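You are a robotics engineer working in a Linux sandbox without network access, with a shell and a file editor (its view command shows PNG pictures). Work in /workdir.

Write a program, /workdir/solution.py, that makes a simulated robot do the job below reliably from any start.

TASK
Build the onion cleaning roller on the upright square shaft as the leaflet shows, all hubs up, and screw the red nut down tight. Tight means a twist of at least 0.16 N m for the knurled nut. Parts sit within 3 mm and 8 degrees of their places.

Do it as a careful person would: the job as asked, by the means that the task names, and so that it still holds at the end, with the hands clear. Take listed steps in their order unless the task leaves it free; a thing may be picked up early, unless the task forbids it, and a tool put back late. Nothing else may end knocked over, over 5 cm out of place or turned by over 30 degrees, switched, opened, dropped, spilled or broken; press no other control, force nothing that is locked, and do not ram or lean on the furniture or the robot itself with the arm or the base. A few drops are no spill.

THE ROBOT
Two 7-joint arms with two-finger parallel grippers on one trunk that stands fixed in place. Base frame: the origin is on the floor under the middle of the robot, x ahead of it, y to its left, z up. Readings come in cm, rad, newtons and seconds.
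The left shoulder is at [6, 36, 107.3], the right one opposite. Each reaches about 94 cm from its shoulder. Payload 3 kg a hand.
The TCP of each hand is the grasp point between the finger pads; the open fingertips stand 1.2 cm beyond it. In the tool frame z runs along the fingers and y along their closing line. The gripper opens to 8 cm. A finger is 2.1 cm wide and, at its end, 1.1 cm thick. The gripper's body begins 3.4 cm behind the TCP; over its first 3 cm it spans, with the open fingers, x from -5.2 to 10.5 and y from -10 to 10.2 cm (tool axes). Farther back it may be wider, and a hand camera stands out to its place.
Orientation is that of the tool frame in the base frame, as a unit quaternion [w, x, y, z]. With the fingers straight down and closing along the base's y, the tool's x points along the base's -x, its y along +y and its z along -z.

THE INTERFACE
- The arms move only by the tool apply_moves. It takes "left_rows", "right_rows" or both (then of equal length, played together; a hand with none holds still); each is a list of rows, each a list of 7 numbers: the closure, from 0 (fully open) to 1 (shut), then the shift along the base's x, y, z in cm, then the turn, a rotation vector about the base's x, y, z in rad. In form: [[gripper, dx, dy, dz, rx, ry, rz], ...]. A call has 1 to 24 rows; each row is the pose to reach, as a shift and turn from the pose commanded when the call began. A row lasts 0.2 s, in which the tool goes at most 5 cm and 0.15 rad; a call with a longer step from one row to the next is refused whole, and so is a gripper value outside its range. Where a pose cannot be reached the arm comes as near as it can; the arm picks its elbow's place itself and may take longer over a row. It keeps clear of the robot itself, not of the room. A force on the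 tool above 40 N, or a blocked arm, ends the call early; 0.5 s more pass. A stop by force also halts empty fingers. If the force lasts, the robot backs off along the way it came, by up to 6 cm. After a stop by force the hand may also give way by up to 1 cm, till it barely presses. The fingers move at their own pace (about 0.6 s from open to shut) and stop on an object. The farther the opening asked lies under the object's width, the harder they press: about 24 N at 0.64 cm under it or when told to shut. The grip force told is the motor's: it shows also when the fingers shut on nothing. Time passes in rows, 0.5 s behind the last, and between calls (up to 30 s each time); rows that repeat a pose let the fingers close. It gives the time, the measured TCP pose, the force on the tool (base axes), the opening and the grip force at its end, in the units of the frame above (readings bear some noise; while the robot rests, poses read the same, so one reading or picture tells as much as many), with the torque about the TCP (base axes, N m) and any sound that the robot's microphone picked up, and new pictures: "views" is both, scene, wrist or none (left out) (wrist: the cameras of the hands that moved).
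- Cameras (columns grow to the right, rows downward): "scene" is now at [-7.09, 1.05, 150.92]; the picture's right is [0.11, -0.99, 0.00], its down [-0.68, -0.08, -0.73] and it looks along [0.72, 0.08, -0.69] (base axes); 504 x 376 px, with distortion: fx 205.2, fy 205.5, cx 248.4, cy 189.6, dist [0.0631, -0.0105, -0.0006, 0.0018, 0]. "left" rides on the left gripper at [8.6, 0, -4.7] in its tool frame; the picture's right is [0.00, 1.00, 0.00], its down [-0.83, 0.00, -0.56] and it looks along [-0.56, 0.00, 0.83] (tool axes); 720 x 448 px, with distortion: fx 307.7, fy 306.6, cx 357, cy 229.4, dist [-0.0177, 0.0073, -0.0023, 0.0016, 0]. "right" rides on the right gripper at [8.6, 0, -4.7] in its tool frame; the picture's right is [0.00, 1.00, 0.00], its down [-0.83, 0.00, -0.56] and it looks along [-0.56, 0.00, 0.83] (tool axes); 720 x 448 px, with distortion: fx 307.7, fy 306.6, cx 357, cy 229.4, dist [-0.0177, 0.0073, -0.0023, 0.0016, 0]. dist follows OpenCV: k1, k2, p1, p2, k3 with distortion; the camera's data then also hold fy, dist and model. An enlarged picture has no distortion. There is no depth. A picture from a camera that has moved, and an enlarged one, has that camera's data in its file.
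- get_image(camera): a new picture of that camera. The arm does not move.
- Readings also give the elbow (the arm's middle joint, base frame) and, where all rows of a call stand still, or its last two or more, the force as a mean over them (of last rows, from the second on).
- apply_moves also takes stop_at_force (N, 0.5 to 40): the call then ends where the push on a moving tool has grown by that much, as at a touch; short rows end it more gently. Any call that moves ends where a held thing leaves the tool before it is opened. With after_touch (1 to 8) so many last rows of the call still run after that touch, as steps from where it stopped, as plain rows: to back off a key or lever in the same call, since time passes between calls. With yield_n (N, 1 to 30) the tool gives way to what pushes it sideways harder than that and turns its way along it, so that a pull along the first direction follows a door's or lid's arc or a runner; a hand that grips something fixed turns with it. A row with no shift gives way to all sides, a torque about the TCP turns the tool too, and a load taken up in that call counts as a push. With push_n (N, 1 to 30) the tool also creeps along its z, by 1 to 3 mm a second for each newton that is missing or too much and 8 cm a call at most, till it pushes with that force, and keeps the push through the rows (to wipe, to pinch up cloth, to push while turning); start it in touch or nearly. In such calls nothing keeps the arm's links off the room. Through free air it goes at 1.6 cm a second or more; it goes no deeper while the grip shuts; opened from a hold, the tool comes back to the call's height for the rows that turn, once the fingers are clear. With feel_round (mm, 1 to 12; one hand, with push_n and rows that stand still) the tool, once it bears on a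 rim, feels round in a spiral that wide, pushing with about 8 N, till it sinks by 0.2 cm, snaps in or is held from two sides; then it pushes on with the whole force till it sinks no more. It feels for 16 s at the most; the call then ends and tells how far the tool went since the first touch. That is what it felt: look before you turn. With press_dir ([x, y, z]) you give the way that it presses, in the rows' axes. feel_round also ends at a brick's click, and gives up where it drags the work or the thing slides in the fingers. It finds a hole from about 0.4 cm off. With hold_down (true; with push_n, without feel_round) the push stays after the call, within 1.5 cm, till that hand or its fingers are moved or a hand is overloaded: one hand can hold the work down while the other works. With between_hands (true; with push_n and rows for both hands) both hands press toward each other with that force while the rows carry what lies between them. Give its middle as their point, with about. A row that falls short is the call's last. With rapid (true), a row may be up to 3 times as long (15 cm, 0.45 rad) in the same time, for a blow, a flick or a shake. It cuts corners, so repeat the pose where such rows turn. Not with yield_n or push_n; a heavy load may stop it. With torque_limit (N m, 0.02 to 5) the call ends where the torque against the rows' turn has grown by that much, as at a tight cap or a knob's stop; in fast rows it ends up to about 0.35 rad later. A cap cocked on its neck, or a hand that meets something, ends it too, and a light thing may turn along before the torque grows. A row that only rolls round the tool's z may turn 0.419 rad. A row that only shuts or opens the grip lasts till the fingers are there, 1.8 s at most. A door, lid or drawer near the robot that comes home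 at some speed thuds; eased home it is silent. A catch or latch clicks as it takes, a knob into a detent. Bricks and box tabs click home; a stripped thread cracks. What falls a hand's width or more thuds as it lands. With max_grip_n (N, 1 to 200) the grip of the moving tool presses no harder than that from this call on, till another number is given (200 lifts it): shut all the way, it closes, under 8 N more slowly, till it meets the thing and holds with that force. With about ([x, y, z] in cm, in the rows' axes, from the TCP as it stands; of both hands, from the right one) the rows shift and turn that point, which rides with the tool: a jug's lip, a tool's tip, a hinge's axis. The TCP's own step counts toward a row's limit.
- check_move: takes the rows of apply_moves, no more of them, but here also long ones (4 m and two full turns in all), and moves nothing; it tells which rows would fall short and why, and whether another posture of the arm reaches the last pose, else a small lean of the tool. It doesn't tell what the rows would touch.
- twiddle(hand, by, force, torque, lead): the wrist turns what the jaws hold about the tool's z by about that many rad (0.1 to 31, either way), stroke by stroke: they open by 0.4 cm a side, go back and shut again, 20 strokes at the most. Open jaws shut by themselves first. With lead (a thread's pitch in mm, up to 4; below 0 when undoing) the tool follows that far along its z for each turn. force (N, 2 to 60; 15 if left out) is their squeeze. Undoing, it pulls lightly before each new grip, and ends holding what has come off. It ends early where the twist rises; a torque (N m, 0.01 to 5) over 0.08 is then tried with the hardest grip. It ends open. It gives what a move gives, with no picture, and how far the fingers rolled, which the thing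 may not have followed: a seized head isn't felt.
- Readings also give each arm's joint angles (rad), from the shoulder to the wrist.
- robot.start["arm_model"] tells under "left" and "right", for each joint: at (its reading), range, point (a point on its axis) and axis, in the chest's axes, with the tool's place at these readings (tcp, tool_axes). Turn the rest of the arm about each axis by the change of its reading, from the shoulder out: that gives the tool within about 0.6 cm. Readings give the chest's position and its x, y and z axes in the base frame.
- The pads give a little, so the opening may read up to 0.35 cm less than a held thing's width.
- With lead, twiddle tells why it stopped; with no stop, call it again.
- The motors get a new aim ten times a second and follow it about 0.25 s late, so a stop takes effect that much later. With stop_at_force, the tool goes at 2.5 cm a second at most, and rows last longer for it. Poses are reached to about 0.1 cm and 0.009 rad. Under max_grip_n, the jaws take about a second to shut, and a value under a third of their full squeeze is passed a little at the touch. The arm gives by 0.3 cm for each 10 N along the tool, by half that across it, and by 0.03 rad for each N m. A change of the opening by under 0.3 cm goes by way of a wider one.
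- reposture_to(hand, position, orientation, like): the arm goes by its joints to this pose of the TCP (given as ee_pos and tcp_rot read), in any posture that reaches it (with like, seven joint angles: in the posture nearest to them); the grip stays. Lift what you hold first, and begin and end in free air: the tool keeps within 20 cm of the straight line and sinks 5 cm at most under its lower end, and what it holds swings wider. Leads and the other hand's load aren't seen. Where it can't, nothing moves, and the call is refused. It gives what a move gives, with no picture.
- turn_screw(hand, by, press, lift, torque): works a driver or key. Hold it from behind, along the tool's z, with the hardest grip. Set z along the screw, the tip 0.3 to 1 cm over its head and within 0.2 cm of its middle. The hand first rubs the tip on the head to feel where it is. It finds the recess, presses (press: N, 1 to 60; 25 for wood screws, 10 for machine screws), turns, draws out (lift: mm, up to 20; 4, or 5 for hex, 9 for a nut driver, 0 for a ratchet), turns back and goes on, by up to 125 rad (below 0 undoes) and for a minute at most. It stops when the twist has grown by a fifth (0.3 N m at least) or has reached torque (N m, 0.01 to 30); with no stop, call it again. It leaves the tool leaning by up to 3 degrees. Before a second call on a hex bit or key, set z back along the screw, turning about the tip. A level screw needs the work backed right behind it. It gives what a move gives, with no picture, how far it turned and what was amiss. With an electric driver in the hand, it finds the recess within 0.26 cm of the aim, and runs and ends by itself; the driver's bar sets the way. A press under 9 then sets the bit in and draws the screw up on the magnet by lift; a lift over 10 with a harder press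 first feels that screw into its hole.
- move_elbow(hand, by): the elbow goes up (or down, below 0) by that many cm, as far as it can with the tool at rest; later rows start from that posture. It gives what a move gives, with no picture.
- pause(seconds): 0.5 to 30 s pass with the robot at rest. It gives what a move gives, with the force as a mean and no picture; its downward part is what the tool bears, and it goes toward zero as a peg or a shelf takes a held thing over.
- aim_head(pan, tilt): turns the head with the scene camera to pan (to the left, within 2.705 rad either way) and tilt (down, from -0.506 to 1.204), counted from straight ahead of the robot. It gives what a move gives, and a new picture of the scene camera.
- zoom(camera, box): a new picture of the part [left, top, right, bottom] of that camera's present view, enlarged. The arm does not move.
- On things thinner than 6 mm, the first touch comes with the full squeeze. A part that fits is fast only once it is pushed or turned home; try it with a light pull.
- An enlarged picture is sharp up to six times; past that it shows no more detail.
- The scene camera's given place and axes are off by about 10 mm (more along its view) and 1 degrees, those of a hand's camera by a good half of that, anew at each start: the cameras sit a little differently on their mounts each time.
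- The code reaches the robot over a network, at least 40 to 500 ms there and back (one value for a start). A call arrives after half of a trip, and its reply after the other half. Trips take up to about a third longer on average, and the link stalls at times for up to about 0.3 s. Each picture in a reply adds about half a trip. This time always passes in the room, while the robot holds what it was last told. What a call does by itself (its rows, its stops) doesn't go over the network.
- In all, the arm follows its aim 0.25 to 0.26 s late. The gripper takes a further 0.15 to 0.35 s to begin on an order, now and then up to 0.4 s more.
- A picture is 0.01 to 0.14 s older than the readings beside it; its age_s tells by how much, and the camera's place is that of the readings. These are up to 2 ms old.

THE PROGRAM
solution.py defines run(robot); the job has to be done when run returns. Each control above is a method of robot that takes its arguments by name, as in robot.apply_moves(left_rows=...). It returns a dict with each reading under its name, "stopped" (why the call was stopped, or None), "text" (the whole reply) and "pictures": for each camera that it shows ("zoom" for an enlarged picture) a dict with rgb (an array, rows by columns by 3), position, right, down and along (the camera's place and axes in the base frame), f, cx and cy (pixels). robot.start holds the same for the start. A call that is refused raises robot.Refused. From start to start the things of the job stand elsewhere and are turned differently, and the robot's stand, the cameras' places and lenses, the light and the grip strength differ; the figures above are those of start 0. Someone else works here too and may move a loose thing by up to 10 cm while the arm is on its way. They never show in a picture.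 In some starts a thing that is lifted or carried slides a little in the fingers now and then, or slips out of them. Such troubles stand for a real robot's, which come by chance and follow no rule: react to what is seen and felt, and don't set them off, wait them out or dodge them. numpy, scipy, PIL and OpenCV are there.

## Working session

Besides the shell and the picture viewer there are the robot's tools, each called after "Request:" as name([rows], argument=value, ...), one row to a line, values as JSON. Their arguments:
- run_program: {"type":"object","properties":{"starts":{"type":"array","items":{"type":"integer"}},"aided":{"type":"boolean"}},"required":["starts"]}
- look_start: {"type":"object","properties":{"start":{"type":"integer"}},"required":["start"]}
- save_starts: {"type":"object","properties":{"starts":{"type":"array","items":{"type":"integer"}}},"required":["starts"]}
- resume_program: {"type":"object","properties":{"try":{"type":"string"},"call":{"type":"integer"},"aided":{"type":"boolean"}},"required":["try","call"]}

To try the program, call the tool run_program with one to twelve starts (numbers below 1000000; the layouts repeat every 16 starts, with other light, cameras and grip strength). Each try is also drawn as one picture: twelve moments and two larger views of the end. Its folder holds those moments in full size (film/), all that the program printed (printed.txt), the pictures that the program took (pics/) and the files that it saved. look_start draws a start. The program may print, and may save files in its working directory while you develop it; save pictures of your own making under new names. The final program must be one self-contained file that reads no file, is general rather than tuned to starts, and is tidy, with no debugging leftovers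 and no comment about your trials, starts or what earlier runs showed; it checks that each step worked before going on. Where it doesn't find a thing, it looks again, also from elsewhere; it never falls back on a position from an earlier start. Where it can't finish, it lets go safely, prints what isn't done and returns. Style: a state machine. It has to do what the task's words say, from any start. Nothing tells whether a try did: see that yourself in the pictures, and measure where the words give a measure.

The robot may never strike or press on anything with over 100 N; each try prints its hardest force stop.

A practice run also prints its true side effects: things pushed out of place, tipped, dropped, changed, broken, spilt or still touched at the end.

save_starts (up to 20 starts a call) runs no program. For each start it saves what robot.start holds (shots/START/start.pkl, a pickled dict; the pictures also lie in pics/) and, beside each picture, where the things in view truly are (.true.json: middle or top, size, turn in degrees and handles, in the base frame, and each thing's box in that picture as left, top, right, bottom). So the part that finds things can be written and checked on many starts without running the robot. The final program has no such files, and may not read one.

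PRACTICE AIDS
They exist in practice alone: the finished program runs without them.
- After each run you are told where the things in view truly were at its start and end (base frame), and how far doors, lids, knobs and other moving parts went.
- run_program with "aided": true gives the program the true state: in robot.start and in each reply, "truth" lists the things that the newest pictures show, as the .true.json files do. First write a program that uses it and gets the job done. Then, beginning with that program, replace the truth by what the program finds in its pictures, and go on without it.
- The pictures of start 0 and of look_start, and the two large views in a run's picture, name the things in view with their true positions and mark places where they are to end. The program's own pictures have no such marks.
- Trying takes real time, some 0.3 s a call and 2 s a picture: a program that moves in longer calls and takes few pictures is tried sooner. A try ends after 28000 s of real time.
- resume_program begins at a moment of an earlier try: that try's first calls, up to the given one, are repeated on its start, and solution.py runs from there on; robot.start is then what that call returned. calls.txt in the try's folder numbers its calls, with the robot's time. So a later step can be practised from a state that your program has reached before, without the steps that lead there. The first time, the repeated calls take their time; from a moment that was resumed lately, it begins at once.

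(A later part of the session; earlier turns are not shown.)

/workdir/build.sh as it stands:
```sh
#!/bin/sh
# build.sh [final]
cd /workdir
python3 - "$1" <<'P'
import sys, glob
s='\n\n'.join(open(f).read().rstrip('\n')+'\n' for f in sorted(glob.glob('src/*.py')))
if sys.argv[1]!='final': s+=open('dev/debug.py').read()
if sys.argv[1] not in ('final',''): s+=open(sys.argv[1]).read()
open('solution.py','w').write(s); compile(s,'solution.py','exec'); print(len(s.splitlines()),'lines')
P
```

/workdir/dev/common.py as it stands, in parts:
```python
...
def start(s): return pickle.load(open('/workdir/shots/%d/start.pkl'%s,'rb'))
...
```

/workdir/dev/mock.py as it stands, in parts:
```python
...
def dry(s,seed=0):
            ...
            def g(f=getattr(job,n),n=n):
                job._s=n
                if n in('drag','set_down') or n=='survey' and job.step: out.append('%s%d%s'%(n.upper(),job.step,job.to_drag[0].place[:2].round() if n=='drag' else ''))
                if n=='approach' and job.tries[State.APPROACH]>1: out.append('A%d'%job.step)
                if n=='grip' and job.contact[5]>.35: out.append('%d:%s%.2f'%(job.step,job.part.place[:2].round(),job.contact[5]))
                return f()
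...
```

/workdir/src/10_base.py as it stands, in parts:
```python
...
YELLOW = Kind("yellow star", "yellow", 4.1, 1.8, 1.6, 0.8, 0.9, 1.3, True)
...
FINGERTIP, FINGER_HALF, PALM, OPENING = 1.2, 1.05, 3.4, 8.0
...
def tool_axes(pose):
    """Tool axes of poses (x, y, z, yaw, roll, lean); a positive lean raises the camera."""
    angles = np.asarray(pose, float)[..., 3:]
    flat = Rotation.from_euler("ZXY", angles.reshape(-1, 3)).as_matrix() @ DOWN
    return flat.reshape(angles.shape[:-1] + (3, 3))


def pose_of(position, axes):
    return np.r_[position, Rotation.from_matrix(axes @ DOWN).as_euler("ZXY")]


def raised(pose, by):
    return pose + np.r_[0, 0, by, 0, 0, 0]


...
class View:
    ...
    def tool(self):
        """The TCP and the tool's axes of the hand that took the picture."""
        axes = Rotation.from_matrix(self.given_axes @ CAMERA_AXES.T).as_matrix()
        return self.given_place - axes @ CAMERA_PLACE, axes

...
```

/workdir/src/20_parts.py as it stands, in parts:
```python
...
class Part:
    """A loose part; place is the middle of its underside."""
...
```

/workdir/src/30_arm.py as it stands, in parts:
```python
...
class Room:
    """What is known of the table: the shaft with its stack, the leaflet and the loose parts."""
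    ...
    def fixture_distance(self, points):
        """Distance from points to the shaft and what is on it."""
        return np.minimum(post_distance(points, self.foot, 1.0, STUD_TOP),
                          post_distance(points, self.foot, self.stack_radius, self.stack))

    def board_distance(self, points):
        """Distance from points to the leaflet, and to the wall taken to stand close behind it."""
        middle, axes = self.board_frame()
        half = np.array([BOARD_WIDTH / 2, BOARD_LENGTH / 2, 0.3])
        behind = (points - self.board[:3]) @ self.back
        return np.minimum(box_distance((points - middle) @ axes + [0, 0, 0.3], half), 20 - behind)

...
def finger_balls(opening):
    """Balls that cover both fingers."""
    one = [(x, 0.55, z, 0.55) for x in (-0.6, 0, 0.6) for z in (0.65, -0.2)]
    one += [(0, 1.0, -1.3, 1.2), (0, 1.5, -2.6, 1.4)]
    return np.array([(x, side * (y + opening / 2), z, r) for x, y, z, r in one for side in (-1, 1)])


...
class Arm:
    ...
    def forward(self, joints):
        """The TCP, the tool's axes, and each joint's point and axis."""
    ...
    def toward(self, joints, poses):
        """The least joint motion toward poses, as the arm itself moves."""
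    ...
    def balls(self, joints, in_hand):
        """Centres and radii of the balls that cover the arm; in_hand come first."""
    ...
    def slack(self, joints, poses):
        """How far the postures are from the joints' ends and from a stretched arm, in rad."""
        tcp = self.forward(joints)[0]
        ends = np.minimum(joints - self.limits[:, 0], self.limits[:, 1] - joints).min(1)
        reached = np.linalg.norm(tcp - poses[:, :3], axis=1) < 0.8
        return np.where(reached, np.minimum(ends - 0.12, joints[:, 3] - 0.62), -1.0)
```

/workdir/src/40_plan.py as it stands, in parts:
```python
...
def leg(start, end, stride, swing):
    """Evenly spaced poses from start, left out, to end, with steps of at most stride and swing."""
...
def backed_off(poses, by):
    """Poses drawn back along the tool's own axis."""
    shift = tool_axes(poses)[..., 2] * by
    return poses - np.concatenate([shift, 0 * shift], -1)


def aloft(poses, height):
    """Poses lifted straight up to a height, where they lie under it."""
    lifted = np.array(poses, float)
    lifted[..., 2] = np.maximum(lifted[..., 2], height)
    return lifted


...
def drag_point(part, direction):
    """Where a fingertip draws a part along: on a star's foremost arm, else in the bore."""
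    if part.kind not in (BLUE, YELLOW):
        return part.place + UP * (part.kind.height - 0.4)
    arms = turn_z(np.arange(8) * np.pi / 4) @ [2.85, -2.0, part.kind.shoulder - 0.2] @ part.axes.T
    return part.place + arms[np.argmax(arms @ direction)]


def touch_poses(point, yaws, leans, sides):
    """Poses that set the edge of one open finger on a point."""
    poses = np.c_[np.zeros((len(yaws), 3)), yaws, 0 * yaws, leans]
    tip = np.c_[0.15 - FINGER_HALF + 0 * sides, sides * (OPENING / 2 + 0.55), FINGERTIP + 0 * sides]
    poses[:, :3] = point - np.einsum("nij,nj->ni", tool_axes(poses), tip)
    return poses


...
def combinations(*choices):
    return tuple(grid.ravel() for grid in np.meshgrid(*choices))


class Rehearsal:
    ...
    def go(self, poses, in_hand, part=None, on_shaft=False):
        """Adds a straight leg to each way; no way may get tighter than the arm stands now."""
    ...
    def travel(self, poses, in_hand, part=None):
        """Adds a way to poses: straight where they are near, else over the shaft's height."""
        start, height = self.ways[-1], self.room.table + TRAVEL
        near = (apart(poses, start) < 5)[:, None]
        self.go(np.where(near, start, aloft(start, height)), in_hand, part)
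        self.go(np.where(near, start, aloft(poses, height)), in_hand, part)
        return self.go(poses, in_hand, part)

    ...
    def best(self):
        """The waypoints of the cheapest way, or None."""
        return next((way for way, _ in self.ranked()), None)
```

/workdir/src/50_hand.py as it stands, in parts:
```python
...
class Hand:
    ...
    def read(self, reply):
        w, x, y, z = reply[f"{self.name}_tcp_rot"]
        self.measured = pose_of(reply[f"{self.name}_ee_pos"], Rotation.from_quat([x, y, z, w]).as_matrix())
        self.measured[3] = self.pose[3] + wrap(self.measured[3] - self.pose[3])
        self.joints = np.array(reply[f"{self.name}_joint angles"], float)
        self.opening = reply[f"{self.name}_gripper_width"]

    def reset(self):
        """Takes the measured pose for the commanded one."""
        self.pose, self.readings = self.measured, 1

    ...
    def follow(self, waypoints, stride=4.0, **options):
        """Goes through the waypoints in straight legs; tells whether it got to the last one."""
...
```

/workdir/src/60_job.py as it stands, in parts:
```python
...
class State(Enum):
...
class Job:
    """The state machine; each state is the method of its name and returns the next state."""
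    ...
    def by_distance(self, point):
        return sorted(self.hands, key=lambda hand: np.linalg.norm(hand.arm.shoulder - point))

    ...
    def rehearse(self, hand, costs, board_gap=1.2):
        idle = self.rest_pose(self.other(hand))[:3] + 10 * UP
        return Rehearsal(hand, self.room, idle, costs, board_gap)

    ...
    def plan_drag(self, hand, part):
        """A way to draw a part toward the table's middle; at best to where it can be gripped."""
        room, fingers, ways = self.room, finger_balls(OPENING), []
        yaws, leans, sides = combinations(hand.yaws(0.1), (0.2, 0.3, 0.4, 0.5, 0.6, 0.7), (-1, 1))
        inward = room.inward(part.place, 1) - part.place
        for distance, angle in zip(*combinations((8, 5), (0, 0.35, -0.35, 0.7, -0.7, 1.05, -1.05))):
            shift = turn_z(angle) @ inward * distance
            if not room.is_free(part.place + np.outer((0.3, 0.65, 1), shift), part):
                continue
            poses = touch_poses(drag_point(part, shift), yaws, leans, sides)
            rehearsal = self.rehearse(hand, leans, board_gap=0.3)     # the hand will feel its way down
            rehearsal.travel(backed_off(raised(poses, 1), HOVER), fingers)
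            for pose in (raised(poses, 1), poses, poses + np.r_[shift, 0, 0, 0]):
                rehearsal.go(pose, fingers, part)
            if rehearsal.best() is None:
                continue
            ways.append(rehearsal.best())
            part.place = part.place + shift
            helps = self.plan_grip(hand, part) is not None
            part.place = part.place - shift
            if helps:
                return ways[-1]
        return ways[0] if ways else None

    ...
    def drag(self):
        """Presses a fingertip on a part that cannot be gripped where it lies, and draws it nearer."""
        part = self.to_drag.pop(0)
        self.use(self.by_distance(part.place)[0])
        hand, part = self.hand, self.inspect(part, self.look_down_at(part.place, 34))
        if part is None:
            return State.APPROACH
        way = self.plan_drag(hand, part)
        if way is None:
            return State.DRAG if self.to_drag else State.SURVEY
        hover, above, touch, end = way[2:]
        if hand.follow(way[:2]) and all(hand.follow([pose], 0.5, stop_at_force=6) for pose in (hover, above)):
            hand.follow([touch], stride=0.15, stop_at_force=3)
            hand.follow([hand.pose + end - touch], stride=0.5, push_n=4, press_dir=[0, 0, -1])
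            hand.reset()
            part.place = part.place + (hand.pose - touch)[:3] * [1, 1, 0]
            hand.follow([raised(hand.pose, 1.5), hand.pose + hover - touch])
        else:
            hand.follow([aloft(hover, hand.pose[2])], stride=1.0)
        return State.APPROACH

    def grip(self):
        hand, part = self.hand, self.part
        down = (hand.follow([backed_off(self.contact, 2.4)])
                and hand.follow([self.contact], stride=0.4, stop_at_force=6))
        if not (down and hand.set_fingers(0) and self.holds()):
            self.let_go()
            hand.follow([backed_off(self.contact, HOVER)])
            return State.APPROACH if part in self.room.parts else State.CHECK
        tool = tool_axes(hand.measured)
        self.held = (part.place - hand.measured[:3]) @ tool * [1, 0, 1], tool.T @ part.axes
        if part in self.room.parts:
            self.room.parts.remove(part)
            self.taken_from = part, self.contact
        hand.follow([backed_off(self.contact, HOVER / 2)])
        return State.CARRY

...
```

```bash
cd /workdir/dev; cat > t22.py <<'E'
from common import *
L=pickle.load(open('/workdir/dev/layouts.pkl','rb'))
class R: pass
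s,kind,xy,step=(14,YELLOW,(92.8,-43.6),8)
r=R(); r.start=start(s); job=Job(r); P,B=L[s]; P=P.copy(); P[2]=74; B=B.copy(); B[2]=74
room=job.room=Room(P,B)
job.step=step; room.stack=job.seat; room.stack_radius=4.1
p=Part(kind,np.r_[xy,74.]); room.parts=[p]
h=job.by_distance(p.place)[0]
pt=p.place+[-0.66,3.42,.6]
for q0 in ([-0.22,0.83,0.38,1.09,-0.54,1.07,-2.22],[-.05,0.83,0.0,1.09,-0.2,1.07,-2.22],[.2,0.83,-0.5,1.09,0.2,1.07,-2.22]):
  for op,side in ((8,1),(8,-1),(0,0)):
    yaws,rolls,leans=combinations(h.yaws(.1),(-.45,-.3,-.15,0,.15,.3,.45),np.arange(-1.1,1.11,.1))
    poses=np.c_[np.zeros((len(yaws),3)),yaws,rolls,leans]
    tip=np.c_[(0.15-FINGER_HALF)*np.sign(leans),0*yaws+side*(op/2+.55),1.2+0*yaws]
    poses[:,:3]=pt-np.einsum('nij,nj->ni',tool_axes(poses),tip)
    J=np.tile(q0,(len(poses),1)); tcp,tool,_,_=h.arm.forward(J[:1]); last=pose_of(tcp[0],tool[0]); last[3]%=2*np.pi; last=np.tile(last,(len(poses),1))
    hov=backed_off(poses,7); minsl=np.ones(len(poses)); minb=minsl*9
    for w in (aloft(hov,104.4),hov,poses):
        for st in leg(last,w,4,.3):
            J=h.arm.toward(h.arm.toward(J,st),st)
        last=w
    sl=h.arm.slack(J,poses); c,rad=h.arm.balls(J,finger_balls(op))
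    BD=room.board_distance(c)-rad; bd=BD.min(1); fx=(room.fixture_distance(c)-rad).min(1); tb=(c[:,16:,2]-74-rad[16:]).min(1); ft=(c[:,:16,2]-74-rad[:16]).min(1)
    sc=np.minimum(np.minimum(sl*10,bd),np.minimum(fx-.8,tb-1)); sc[ft<.15]=-9
    print(q0,op,side,(sc>.3).sum())
    for i in np.argsort(-sc)[:4]:
        if sc[i]>-1: print('    yaw %.2f roll %.2f lean %.2f slack %.2f board %.1f (ball %d) shaft %.1f table %.1f'%(yaws[i],rolls[i],leans[i],sl[i],bd[i],BD[i].argmin(),fx[i],tb[i]),J[i])
E
time python3 t22.py
```

```text
[-0.22, 0.83, 0.38, 1.09, -0.54, 1.07, -2.22] 8 1 3
    yaw 3.30 roll 0.00 lean 0.40 slack 0.07 board 0.9 (ball 51) shaft 7.2 table 3.0 [-0.22  1.46  0.51  0.69 -0.57  0.68 -3.16]
    yaw 3.40 roll 0.00 lean 0.40 slack 0.13 board 0.7 (ball 51) shaft 8.0 table 3.0 [-0.25  1.44  0.54  0.75 -0.56  0.67 -3.28]
    yaw 3.50 roll 0.00 lean 0.40 slack 0.13 board 0.5 (ball 45) shaft 8.8 table 3.0 [-0.28  1.43  0.57  0.8  -0.55  0.67 -3.4 ]
    yaw 3.50 roll -0.15 lean 0.40 slack 0.01 board 0.2 (ball 51) shaft 11.3 table 3.5 [-0.29  1.49  0.66  0.65 -0.43  0.8  -3.52]
[-0.22, 0.83, 0.38, 1.09, -0.54, 1.07, -2.22] 8 -1 0
    yaw 0.20 roll 0.00 lean -0.40 slack 0.13 board 0.0 (ball 47) shaft 5.8 table 1.4 [-0.02  1.38  0.03  0.75  0.1   0.62 -0.28]
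    yaw 0.30 roll 0.00 lean -0.30 slack -0.04 board -0.3 (ball 47) shaft 6.5 table 2.5 [-0.05  1.45  0.1   0.58 -0.    0.83 -0.35]
    yaw -0.20 roll 0.00 lean -0.50 slack 0.00 board -0.3 (ball 17) shaft 3.3 table 0.4 [ 0.08  1.48 -0.18  0.62  0.06  0.56  0.27]
    yaw -0.10 roll 0.00 lean -0.50 slack 0.12 board -0.4 (ball 18) shaft 3.6 table 0.4 [ 0.08  1.41 -0.15  0.74  0.12  0.5   0.1 ]
[-0.22, 0.83, 0.38, 1.09, -0.54, 1.07, -2.22] 0 0 0
    yaw 1.00 roll -0.30 lean -0.30 slack 0.03 board -0.3 (ball 49) shaft 10.0 table 2.1 [-0.17  1.45  0.29  0.65 -0.2   0.66 -1.11]
    yaw 1.10 roll -0.30 lean -0.30 slack -0.00 board -0.3 (ball 50) shaft 10.8 table 2.1 [-0.19  1.47  0.33  0.62 -0.18  0.69 -1.24]
    yaw 3.00 roll 0.30 lean 0.50 slack 0.01 board -0.4 (ball 42) shaft 5.1 table 1.7 [-0.11  1.47  0.26  0.63 -0.87  0.7  -2.63]
    yaw 1.30 roll -0.45 lean 0.10 slack 0.13 board -0.3 (ball 48) shaft 6.3 table 0.6 [-0.09  1.39  0.11  0.75 -0.5   0.63 -1.02]
[-0.05, 0.83, 0.0, 1.09, -0.2, 1.07, -2.22] 8 1 2
    yaw 3.30 roll 0.00 lean 0.40 slack 0.10 board 0.9 (ball 51) shaft 7.0 table 3.0 [-0.11  1.41  0.24  0.72 -0.23  0.64 -3.26]
    yaw 3.40 roll 0.00 lean 0.40 slack 0.14 board 0.7 (ball 51) shaft 7.6 table 3.0 [-0.14  1.38  0.28  0.78 -0.21  0.62 -3.39]
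    yaw 3.50 roll 0.00 lean 0.40 slack 0.01 board 0.5 (ball 45) shaft 8.3 table 3.0 [-0.17  1.36  0.32  0.82 -0.2   0.62 -3.52]
    yaw 3.20 roll 0.00 lean 0.40 slack 0.01 board 0.6 (ball 42) shaft 6.3 table 3.0 [-0.08  1.46  0.21  0.63 -0.24  0.67 -3.14]
[-0.05, 0.83, 0.0, 1.09, -0.2, 1.07, -2.22] 8 -1 0
    yaw 0.20 roll 0.15 lean -0.40 slack 0.04 board -0.3 (ball 52) shaft 8.4 table 2.1 [-0.08  1.42  0.12  0.66  0.18  0.72 -0.37]
    yaw 0.00 roll 0.15 lean -0.40 slack -0.04 board -0.4 (ball 52) shaft 7.3 table 2.1 [-0.06  1.46  0.13  0.58  0.05  0.7  -0.08]
    yaw 0.10 roll 0.15 lean -0.40 slack 0.01 board -0.4 (ball 52) shaft 7.5 table 2.1 [-0.05  1.43  0.07  0.63  0.2   0.71 -0.25]
    yaw 0.90 roll 0.00 lean -0.40 slack 0.19 board -0.6 (ball 49) shaft 11.8 table 1.4 [-0.17  1.33  0.22  0.81  0.18  0.81 -1.15]
[-0.05, 0.83, 0.0, 1.09, -0.2, 1.07, -2.22] 0 0 0
    yaw 1.10 roll -0.30 lean -0.30 slack -0.01 board -0.3 (ball 50) shaft 9.4 table 2.1 [-0.07  1.45  0.04  0.61  0.2   0.7  -1.35]
    yaw 1.00 roll -0.30 lean -0.30 slack 0.03 board -0.3 (ball 49) shaft 8.7 table 2.1 [-0.05  1.44  0.    0.65  0.19  0.66 -1.23]
    yaw 3.00 roll 0.30 lean 0.50 slack 0.04 board -0.3 (ball 41) shaft 4.1 table 1.7 [ 0.    1.44 -0.03  0.66 -0.53  0.63 -2.71]
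    yaw 1.20 roll -0.45 lean -0.10 slack 0.18 board -0.2 (ball 48) shaft 6.1 table 0.6 [ 0.01  1.37 -0.09  0.8   0.03  0.51 -1.24]
[0.2, 0.83, -0.5, 1.09, 0.2, 1.07, -2.22] 8 1 1
    yaw 3.30 roll 0.00 lean 0.40 slack 0.10 board 0.9 (ball 51) shaft 4.8 table 3.0 [ 0.04  1.4  -0.1   0.72  0.24  0.64 -3.42]
    yaw 3.20 roll 0.00 lean 0.40 slack 0.01 board 0.7 (ball 42) shaft 4.3 table 3.0 [ 0.06  1.45 -0.14  0.63  0.21  0.67 -3.27]
    yaw 3.30 roll 0.00 lean 0.50 slack 0.05 board -0.1 (ball 42) shaft 4.8 table 2.5 [ 0.03  1.32 -0.05  0.9   0.26  0.43 -3.48]
    yaw 3.40 roll 0.00 lean 0.40 slack -0.03 board 0.7 (ball 51) shaft 5.5 table 3.0 [ 0.02  1.36 -0.06  0.78  0.26  0.63 -3.56]
[0.2, 0.83, -0.5, 1.09, 0.2, 1.07, -2.22] 8 -1 1
    yaw 0.10 roll 0.00 lean -0.40 slack 0.05 board 0.8 (ball 18) shaft 4.6 table 1.4 [ 0.04  1.43 -0.1   0.67  0.2   0.65 -0.19]
    yaw 0.30 roll 0.00 lean -0.30 slack -0.04 board -0.3 (ball 47) shaft 6.4 table 2.5 [-0.04  1.45  0.07  0.58  0.03  0.83 -0.36]
    yaw 0.10 roll 0.15 lean -0.40 slack -0.00 board -0.4 (ball 52) shaft 6.6 table 2.1 [ 0.02  1.44 -0.12  0.62  0.43  0.73 -0.31]
    yaw 0.00 roll 0.15 lean -0.40 slack -0.04 board -0.3 (ball 52) shaft 7.0 table 2.1 [-0.05  1.46  0.08  0.58  0.12  0.7  -0.1 ]
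[0.2, 0.83, -0.5, 1.09, 0.2, 1.07, -2.22] 0 0 0
    yaw 1.00 roll -0.30 lean -0.30 slack -0.00 board -0.3 (ball 49) shaft 6.8 table 2.0 [ 0.08  1.47 -0.35  0.62  0.64  0.71 -1.35]
    yaw 3.00 roll 0.30 lean 0.50 slack 0.07 board -0.3 (ball 41) shaft 2.3 table 1.7 [ 0.15  1.46 -0.38  0.69 -0.06  0.59 -2.85]
    yaw 1.30 roll -0.45 lean -0.10 slack 0.18 board 0.1 (ball 49) shaft 4.4 table 0.6 [ 0.15  1.4  -0.37  0.8   0.55  0.54 -1.57]
    yaw 1.20 roll -0.45 lean -0.10 slack 0.16 board -0.2 (ball 48) shaft 3.8 table 0.6 [ 0.17  1.42 -0.42  0.78  0.52  0.55 -1.42]
real	1m35.553s
user	1m33.475s
sys	0m1.760s
```

```bash
cd /workdir && python3 - <<'E'
p='src/60_job.py'; s=open(p).read()
old=s[s.index("            poses = touch_poses(drag_point(part, shift), yaws, leans, sides)"):s.index("            if rehearsal.best() is None:")]
new='''            poses = touch_poses(drag_point(part, shift), yaws, leans, sides)
            ends = poses + np.r_[shift, 0, 0, 0]
            rehearsal = self.rehearse(hand, leans, board_gap=0.3)     # the hand will feel its way
            rehearsal.travel(raised(ends, 1.5), fingers, part)
            for pose in (raised(poses, 1.5), poses, ends):
                rehearsal.go(pose, fingers, part)
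'''
s=s.replace(old,new)
old=s[s.index("        hover, above, touch, end = way[2:]"):s.index("    def grip(self):")]
new='''        near, above, touch, end = way[2:]
        if hand.follow(way[:2]) and all(hand.follow([pose], 0.5, stop_at_force=6) for pose in (near, above)):
            hand.follow([touch], stride=0.15, stop_at_force=3)
            hand.follow([hand.pose + end - touch], stride=0.5, push_n=4, press_dir=[0, 0, -1])
            hand.reset()
            part.place = part.place + (hand.pose - touch)[:3] * [1, 1, 0]
        hand.follow([aloft(near, hand.pose[2])], stride=1.0)
        return State.APPROACH

'''
s=s.replace(old,new)
open(p,'w').write(s)
E
cd dev; (OMP_NUM_THREADS=1 timeout 560 python3 mock.py 14 14:1 14:2 > /tmp/m1.txt 2>&1 &  OMP_NUM_THREADS=1 timeout 560 python3 mock.py 8 4 8:1 4:1 3:1 > /tmp/m2.txt 2>&1; wait); cat /tmp/m1.txt /tmp/m2.txt
```

```text
14 0 ok 108 [-5.44 -0.12] DRAG4[ 90. -11.] by[-4.9  1.1] A4 DRAG8[ 93. -44.] DRAG8[ 92. -25.] by[-8. -0.] A8 DRAG8[ 93. -44.] by[-1.6  4.7] A8 DRAG8[ 91. -39.] DRAG8[ 84. -25.] by[-8. -0.] A8 DRAG8[ 91. -39.] by[-0.4  5. ] A8 DRAG14[ 34. -38.] by[4.6 2. ] A14 DRAG14[ 38. -36.] by[5.8 5.5] A14 DRAG14[ 44. -31.] by[4.1 2.9] A14 DRAG14[ 48. -28.] by[ 4.9 -0.9] A14 !carry:r(b-0.5 s0.26) SET_DOWN14 !set_down:r(b-0.3 s0.28) A14 !approach:r(b-1.4 s0.15)
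14 1 **STUCK 8 drag did not succeed** 129 [0.55 0.03] DRAG4[89. -7.] by[-8.   0.7] A4 DRAG8[ 93. -48.] DRAG8[ 92. -23.] by[-2.  -4.6] A8 DRAG8[ 93. -48.] DRAG8[ 90. -27.] by[-3.6  3.5] A8 DRAG8[ 93. -48.] DRAG8[ 86. -24.] DRAG8[ 44. -31.] by[7.7 2.2] A8 DRAG8[ 93. -48.]
14 2 **STUCK 8 drag did not succeed** 105 [0.82 0.01] DRAG4[91. -9.] by[-4.9  0.7] A4 DRAG8[ 95. -47.] DRAG8[ 88. -22.] by[-7.9 -1. ] A8 DRAG8[ 95. -47.] DRAG8[ 80. -23.] by[-5.  -0.6] A8 DRAG8[ 95. -47.] DRAG8[ 75. -24.] by[-5.4 -5.9] A8 DRAG8[ 95. -47.] DRAG8[ 70. -30.] by[-7.8  1.8] A8
8 0 ok 41 [ 0.68 -1.  ] DRAG8[94. 31.] by[-7.7 -2.1] A8 DRAG14[ 90. -26.] by[-3.6  3.4] A14 DRAG14[ 87. -22.] by[-7.2  3.6] A14 !check:r(b43.2 s-1.00)
4 0 ok 34 [2.5  0.11] DRAG14[ 91. -24.] by[-5.8  5.5] A14
8 1 ok 48 [0.8  0.08] DRAG8[97. 30.] by[-7.9  1.3] A8 14:[ 87. -23.]0.60
4 1 ok 34 [1.71 0.08] 1:[83. -3.]0.75 14:[ 90. -25.]0.45
3 1 ok 34 [1.22 0.26] DRAG8[93. 29.] by[-7.9  1.1] A8 14:[ 88. -23.]0.45
```

```bash
cd /workdir && ./build.sh && sed -n '/def plan_drag/,/def draw_nearer/p;/def drag/,/def grip/p' src/60_job.py && cd dev && sed -i "s/if n=='approach' and job.tries/if os.environ.get('V') and n in('approach','carry','drag'): print(n,job.step,job.hand.name,job.hand.pose,job.hand.joints)\n                if n=='approach' and job.tries/" mock.py && V=1 timeout 500 python3 mock.py 14 | cut -c1-200 | tail -90
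```

```text
1539 lines
    def plan_drag(self, hand, part):
        """A way to draw a part toward the table's middle; at best to where it can be gripped."""
        room, fingers, ways = self.room, finger_balls(OPENING), []
        yaws, leans, sides = combinations(hand.yaws(0.1), (0.2, 0.3, 0.4, 0.5, 0.6, 0.7), (-1, 1))
        inward = room.inward(part.place, 1) - part.place
        for distance, angle in zip(*combinations((8, 5), (0, 0.35, -0.35, 0.7, -0.7, 1.05, -1.05))):
            shift = turn_z(angle) @ inward * distance
            if not room.is_free(part.place + np.outer((0.3, 0.65, 1), shift), part):
                continue
            poses = touch_poses(drag_point(part, shift), yaws, leans, sides)
            ends = poses + np.r_[shift, 0, 0, 0]
            rehearsal = self.rehearse(hand, leans, board_gap=0.3)     # the hand will feel its way
            rehearsal.travel(raised(ends, 1.5), fingers, part)
            for pose in (raised(poses, 1.5), poses, ends):
                rehearsal.go(pose, fingers, part)
            if rehearsal.best() is None:
                continue
            ways.append(rehearsal.best())
            part.place = part.place + shift
            helps = self.plan_grip(hand, part) is not None
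            part.place = part.place - shift
            if helps:
                return ways[-1]
        return ways[0] if ways else None

    def draw_nearer(self, parts):
    def drag(self):
        """Presses a fingertip on a part that cannot be gripped where it lies, and draws it nearer."""
        part = self.to_drag.pop(0)
        self.use(self.by_distance(part.place)[0])
        hand, part = self.hand, self.inspect(part, self.look_down_at(part.place, 34))
        if part is None:
            return State.APPROACH
        way = self.plan_drag(hand, part)
        if way is None:
            return State.DRAG if self.to_drag else State.SURVEY
        near, above, touch, end = way[2:]
        if hand.follow(way[:2]) and all(hand.follow([pose], 0.5, stop_at_force=6) for pose in (near, above)):
            hand.follow([touch], stride=0.15, stop_at_force=3)
            hand.follow([hand.pose + end - touch], stride=0.5, push_n=4, press_dir=[0, 0, -1])
            hand.reset()
            part.place = part.place + (hand.pose - touch)[:3] * [1, 1, 0]
        hand.follow([aloft(near, hand.pose[2])], stride=1.0)
        return State.APPROACH

    def grip(self):
drag 8 right [ 88.05 -35.62  99.31   2.35   0.     0.6 ] [-0.07  0.8   0.22  1.22 -0.81  0.87 -1.84]
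approach 8 right [ 72.79 -28.97  77.45   3.05   0.     0.2 ] [-0.22  0.8   0.32  1.81 -0.62  0.43 -2.51]
drag 8 right [ 72.79 -28.97  77.45   3.05   0.     0.2 ] [-0.22  0.8   0.32  1.81 -0.62  0.43 -2.51]
approach 8 right [ 88.73 -26.13  77.56   3.55   0.     0.4 ] [-0.22  1.29  0.53  1.03 -0.58  0.57 -3.25]
carry 8 right [ 89.74 -33.99  79.8    3.25   0.     0.3 ] [-0.23  1.27  0.47  0.91 -0.56  0.76 -3.03]
approach 9 right [ 63.99 -17.4  105.4    1.66   0.     0.3 ] [ 0.02  0.27  0.41  1.78 -0.41  1.25 -1.08]
carry 9 right [ 37.87 -17.37  79.     0.61   0.     0.15] [-0.02  0.25  0.47  2.69 -0.36  0.4   0.18]
approach 10 right [ 64.02 -17.46 105.4    1.     0.     0.15] [-0.18  0.31  0.58  1.73 -0.27  1.28 -0.52]
carry 10 right [ 76.42 -26.4   79.8   -1.1    0.     0.3 ] [-0.1   0.94  0.24  1.36  0.09  0.98  1.09]
approach 11 right [ 64.02 -17.6  105.4   -1.41   0.     0.3 ] [-0.07  0.2   0.32  1.89  0.27  1.05  1.52]
carry 11 right [ 44.65 -27.55  79.33  -0.66   0.     0.15] [-0.11  0.25  0.29  2.65  0.12  0.35  0.72]
approach 12 right [ 64.03 -17.54 105.4   -0.99   0.     0.15] [-0.13  0.24  0.43  1.82  0.05  1.15  1.27]
carry 12 right [ 44.   -17.8   78.9   -0.69   0.     0.  ] [-0.04  0.32  0.39  2.61 -0.49  0.26  1.5 ]
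approach 13 right [ 64.  -17.5 105.4  -0.3   0.    0. ] [-0.32  0.25  0.68  1.86 -0.17  1.1   0.72]
carry 13 right [ 32.92 -10.73  79.     0.15   0.     0.3 ] [-0.18  0.36  0.78  2.63 -0.24  0.54  0.68]
approach 14 right [ 64.09 -17.52 105.4   -0.24   0.     0.3 ] [-0.48  0.54  0.93  1.58 -0.24  1.48  0.73]
drag 14 right [ 64.09 -17.52 105.4   -0.24   0.     0.3 ] [-0.48  0.54  0.93  1.58 -0.24  1.48  0.73]
approach 14 right [ 39.97 -32.06  78.11  -0.44   0.     0.3 ] [-2.01 -0.43  2.22  2.64  0.88  0.7  -0.16]
drag 14 right [ 39.97 -32.06  78.11  -0.44   0.     0.3 ] [-2.01 -0.43  2.22  2.64  0.88  0.7  -0.16]
approach 14 right [ 40.01 -32.6   78.05  -1.04   0.     0.2 ] [-1.98 -0.4   2.22  2.71  1.17  0.56  0.2 ]
drag 14 right [ 40.01 -32.6   78.05  -1.04   0.     0.2 ] [-1.98 -0.4   2.22  2.71  1.17  0.56  0.2 ]
approach 14 right [ 44.06 -29.68  78.05  -1.04   0.     0.2 ] [-1.98 -0.47  2.26  2.59  1.14  0.62  0.29]
drag 14 right [ 44.06 -29.68  78.05  -1.04   0.     0.2 ] [-1.98 -0.47  2.26  2.59  1.14  0.62  0.29]
approach 14 right [ 48.82 -30.18  78.05  -1.14   0.     0.2 ] [-2.06 -0.57  2.26  2.45  1.14  0.7   0.38]
carry 14 right [ 53.23 -28.87  78.9   -1.29   0.     0.  ] [-2.09 -0.57  2.36  2.38  0.91  0.51  0.81]
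carry 14 right [ 61.31 -20.34 104.4   -1.12   0.     0.  ] [-0.95  0.39  1.33  1.99 -0.43  1.1   1.7 ] [ 61.21 -20.34 103.98]
carry 14 right [ 64.   -17.5  102.3   -1.06   0.     0.  ] [-0.73  0.51  1.19  1.88 -0.53  1.12  1.72]
set_down 14 right [ 61.31 -20.34 104.4   -1.12   0.     0.  ] [-0.95  0.37  1.33  1.99 -0.41  1.09  1.68] [ 61.3  -20.34 104.4 ]
set_down 14 right [ 55.92 -26.03 104.4   -1.24   0.     0.  ] [-1.69  0.25  1.93  2.23 -0.28  1.01  1.64] [ 55.93 -26.06 104.47]
set_down 14 right [ 53.23 -28.87 104.4   -1.29   0.     0.  ] [-1.84  0.4   2.05  2.33 -0.41  1.04  1.75] [ 53.22 -28.88 104.43]
set_down 14 right [ 53.23 -28.87 104.4   -1.29   0.     0.  ] [-1.84  0.4   2.05  2.33 -0.41  1.04  1.75] [ 53.23 -28.87 104.4 ]
set_down 14 right [ 53.23 -28.87 100.73  -1.29   0.     0.  ] [-1.79  0.33  1.97  2.38 -0.38  0.93  1.73] [ 53.23 -28.87 100.74]
set_down 14 right [ 53.23 -28.87  97.07  -1.29   0.     0.  ] [-1.69  0.24  1.84  2.42 -0.32  0.81  1.67] [ 53.23 -28.88  97.08]
set_down 14 right [ 53.23 -28.87  86.07  -1.29   0.     0.  ] [-0.85  0.33  0.94  2.45 -0.52  0.55  1.81] [ 53.22 -28.87  86.06]
set_down 14 right [ 53.23 -28.87  82.4   -1.29   0.     0.  ] [-0.74  0.43  0.8   2.43 -0.67  0.5   1.91] [ 53.22 -28.87  82.4 ]
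set_down 14 right [ 53.23 -28.87  82.4   -1.29   0.     0.  ] [-0.74  0.43  0.8   2.43 -0.67  0.5   1.91] [ 53.23 -28.87  82.4 ]
set_down 14 right [ 53.23 -28.87  80.1   -1.29   0.     0.  ] [-0.67  0.49  0.72  2.41 -0.75  0.47  1.97] [ 53.23 -28.87  80.1 ]
set_down 14 right [ 53.23 -28.87  77.8   -1.29   0.     0.  ] [-0.61  0.54  0.64  2.39 -0.83  0.44  2.03] [ 53.23 -28.87  77.8 ]
set_down 14 right [ 53.23 -28.87  77.8   -1.29   0.     0.  ] [-0.61  0.54  0.64  2.39 -0.83  0.44  2.03] [ 53.23 -28.87  77.8 ]
set_down 14 right [ 53.23 -28.87  77.8   -1.29   0.     0.  ] [-0.61  0.54  0.64  2.39 -0.83  0.44  2.03] [ 53.23 -28.87  77.8 ]
set_down 14 right [ 53.23 -28.87  77.8   -1.29   0.     0.  ] [-0.61  0.54  0.64  2.39 -0.83  0.44  2.03] [ 53.23 -28.87  77.8 ]
set_down 14 right [ 53.23 -28.87  77.53  -1.29   0.     0.  ] [-0.6   0.55  0.63  2.38 -0.83  0.43  2.03] [ 53.23 -28.87  77.53]
set_down 14 right [ 53.23 -28.87  77.27  -1.29   0.     0.  ] [-0.6   0.56  0.63  2.38 -0.84  0.43  2.04] [ 53.23 -28.87  77.27]
set_down 14 right [ 53.23 -28.87  77.    -1.29   0.     0.  ] [-0.59  0.56  0.62  2.38 -0.85  0.43  2.05] [ 53.23 -28.87  77.  ]
set_down 14 right [ 53.23 -28.87  76.73  -1.29   0.     0.  ] [-0.58  0.57  0.61  2.37 -0.86  0.42  2.05] [ 53.23 -28.87  76.73]
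set_down 14 right [ 53.23 -28.87  76.47  -1.29   0.     0.  ] [-0.58  0.58  0.6   2.37 -0.87  0.42  2.06] [ 53.23 -28.87  76.47]
set_down 14 right [ 53.23 -28.87  76.2   -1.29   0.     0.  ] [-0.57  0.58  0.59  2.37 -0.87  0.41  2.06] [ 53.23 -28.87  76.2 ]
set_down 14 right [ 53.23 -28.87  75.93  -1.29   0.     0.  ] [-0.57  0.59  0.59  2.36 -0.88  0.41  2.07] [ 53.23 -28.87  75.93]
set_down 14 right [ 53.23 -28.87  75.67  -1.29   0.     0.  ] [-0.56  0.6   0.58  2.36 -0.89  0.41  2.07] [ 53.23 -28.87  75.67]
set_down 14 right [ 53.23 -28.87  75.4   -1.29   0.     0.  ] [-0.55  0.6   0.57  2.35 -0.9   0.4   2.08] [ 53.23 -28.87  75.4 ]
set_down 14 right [ 53.23 -28.87  75.4   -1.29   0.     0.  ] [-0.55  0.6   0.57  2.35 -0.9   0.4   2.08] [ 53.23 -28.87  75.4 ]
set_down 14 right [ 53.23 -28.87  75.4   -1.29   0.     0.  ] [-0.55  0.6   0.57  2.35 -0.9   0.4   2.08] [ 53.23 -28.87  75.4 ]
set_down 14 right [ 53.23 -28.87  78.9   -1.29   0.     0.  ] [-0.64  0.52  0.68  2.4  -0.79  0.45  2.  ] [ 53.23 -28.87  78.9 ]
set_down 14 right [ 53.23 -28.87  82.4   -1.29   0.     0.  ] [-0.73  0.43  0.8   2.43 -0.67  0.5   1.91] [ 53.23 -28.87  82.4 ]
set_down 14 right [ 53.23 -28.87  82.4   -1.29   0.     0.  ] [-0.73  0.43  0.8   2.43 -0.67  0.5   1.91] [ 53.23 -28.87  82.4 ]
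set_down 14 right [ 53.23 -28.87  82.4   -1.29   0.     0.  ] [-0.73  0.43  0.8   2.43 -0.67  0.5   1.91] [ 53.23 -28.87  82.4 ]
set_down 14 right [ 53.23 -28.87  82.4   -1.29   0.     0.  ] [-0.73  0.43  0.8   2.43 -0.67  0.5   1.91] [ 53.23 -28.87  82.4 ]
approach 14 right [ 53.23 -28.87  82.4   -1.29   0.     0.  ] [-0.73  0.43  0.8   2.43 -0.67  0.5   1.91]
approach 14 right [ 53.23 -28.87  86.07  -1.29   0.     0.  ] [-0.85  0.33  0.94  2.45 -0.52  0.55  1.81] [ 53.23 -28.87  86.07]
approach 14 right [ 53.23 -28.87  86.07   0.06   0.     0.  ] [-0.79  0.3   0.89  2.46 -0.46  0.54  0.42] [ 53.22 -28.87  86.07]
approach 14 right [ 53.23 -28.87  82.4    0.06   0.     0.  ] [-0.69  0.4   0.75  2.44 -0.62  0.48  0.53] [ 53.22 -28.87  82.4 ]
approach 14 right [ 53.23 -28.87  82.4    0.06   0.     0.  ] [-0.69  0.4   0.75  2.44 -0.62  0.48  0.53] [ 53.23 -28.87  82.4 ]
approach 14 right [ 53.23 -28.87  82.4    0.06   0.     0.  ] [-0.69  0.4   0.75  2.44 -0.62  0.48  0.53] [ 53.23 -28.87  82.4 ]
approach 14 right [ 53.23 -28.87  82.4    0.06   0.     0.  ] [-0.69  0.4   0.75  2.44 -0.62  0.48  0.53] [ 53.23 -28.87  82.4 ]
grip 14 right [ 53.23 -28.87  80.1    0.06   0.     0.  ] [-0.62  0.47  0.68  2.42 -0.7   0.45  0.59] [ 53.23 -28.87  80.1 ]
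grip 14 right [ 53.23 -28.87  77.8    0.06   0.     0.  ] [-0.57  0.52  0.6   2.39 -0.78  0.42  0.65] [ 53.23 -28.87  77.8 ]
grip 14 right [ 53.23 -28.87  77.8    0.06   0.     0.  ] [-0.57  0.52  0.6   2.39 -0.78  0.42  0.65] [ 53.23 -28.87  77.8 ]
grip 14 right [ 53.23 -28.87  77.8    0.06   0.     0.  ] [-0.57  0.52  0.6   2.39 -0.78  0.42  0.65] [ 53.23 -28.87  77.8 ]
grip 14 right [ 53.23 -28.87  77.8    0.06   0.     0.  ] [-0.57  0.52  0.6   2.39 -0.78  0.42  0.65] [ 53.23 -28.87  77.8 ]
grip 14 right [ 53.23 -28.87  77.46   0.06   0.     0.  ] [-0.56  0.53  0.59  2.39 -0.79  0.41  0.65] [ 53.23 -28.87  77.46]
grip 14 right [ 53.23 -28.87  77.11   0.06   0.     0.  ] [-0.55  0.54  0.58  2.38 -0.8   0.41  0.66] [ 53.23 -28.87  77.11]
grip 14 right [ 53.23 -28.87  76.77   0.06   0.     0.  ] [-0.54  0.55  0.57  2.38 -0.81  0.4   0.67] [ 53.23 -28.87  76.77]
grip 14 right [ 53.23 -28.87  76.43   0.06   0.     0.  ] [-0.53  0.56  0.56  2.37 -0.82  0.4   0.68] [ 53.23 -28.87  76.43]
grip 14 right [ 53.23 -28.87  76.09   0.06   0.     0.  ] [-0.52  0.57  0.55  2.37 -0.83  0.39  0.68] [ 53.23 -28.87  76.09]
grip 14 right [ 53.23 -28.87  75.74   0.06   0.     0.  ] [-0.52  0.58  0.54  2.37 -0.84  0.39  0.69] [ 53.23 -28.87  75.74]
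grip 14 right [ 53.23 -28.87  75.4    0.06   0.     0.  ] [-0.51  0.59  0.53  2.36 -0.85  0.38  0.7 ] [ 53.23 -28.87  75.4 ]
grip 14 right [ 53.23 -28.87  75.4    0.06   0.     0.  ] [-0.51  0.59  0.53  2.36 -0.85  0.38  0.7 ] [ 53.23 -28.87  75.4 ]
grip 14 right [ 53.23 -28.87  75.4    0.06   0.     0.  ] [-0.51  0.59  0.53  2.36 -0.85  0.38  0.7 ] [ 53.23 -28.87  75.4 ]
grip 14 right [ 53.23 -28.87  78.9    0.06   0.     0.  ] [-0.59  0.5   0.64  2.4  -0.74  0.43  0.62] [ 53.23 -28.87  78.9 ]
grip 14 right [ 53.23 -28.87  78.9    0.06   0.     0.  ] [-0.59  0.5   0.64  2.4  -0.74  0.43  0.62] [ 53.23 -28.87  78.9 ]
grip 14 right [ 53.23 -28.87  78.9    0.06   0.     0.  ] [-0.59  0.5   0.64  2.4  -0.74  0.43  0.62] [ 53.23 -28.87  78.9 ]
grip 14 right [ 53.23 -28.87  78.9    0.06   0.     0.  ] [-0.59  0.5   0.64  2.4  -0.74  0.43  0.62] [ 53.23 -28.87  78.9 ]
carry 14 right [ 53.23 -28.87  78.9    0.06   0.     0.  ] [-0.59  0.5   0.64  2.4  -0.74  0.43  0.62]
carry 14 right [ 53.23 -28.87  82.54   0.06   0.     0.  ] [-0.69  0.4   0.76  2.44 -0.62  0.49  0.53] [ 53.23 -28.87  82.54]
carry 14 right [ 53.23 -28.87  86.19   0.06   0.     0.  ] [-0.8   0.3   0.9   2.46 -0.46  0.54  0.42] [ 53.23 -28.87  86.19]
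carry 14 right [ 61.31 -20.34 104.4    0.23   0.     0.  ] [-0.96  0.39  1.34  1.99 -0.44  1.1   0.35] [ 61.22 -20.37 104.09]
carry 14 right [ 64.   -17.5  102.3    0.29   0.     0.  ] [-0.74  0.51  1.19  1.88 -0.53  1.12  0.37]
approach 15 right [ 64.   -17.5  105.4   -1.29   0.     0.  ] [-0.56  0.32  0.96  1.85 -0.29  1.12  1.79]
carry 15 right [ 36.76 -26.54  79.3   -0.84   0.     0.3 ] [-0.74  0.23  0.91  2.84  0.23  0.33  0.78]
14 0 ok 94 [-5.44 -0.12] DRAG4[ 90. -11.] by[-4.9  1.1] A4 DRAG8[ 93. -44.] DRAG8[ 92. -25.] by[-8. -0.] A8 DRAG8[ 93. -44.] by[-1.6  4.7] A8 DRAG8[ 91. -39.] DRAG8[ 84. -25.] by[-8. -0.] A8 DRAG8[ 91
```

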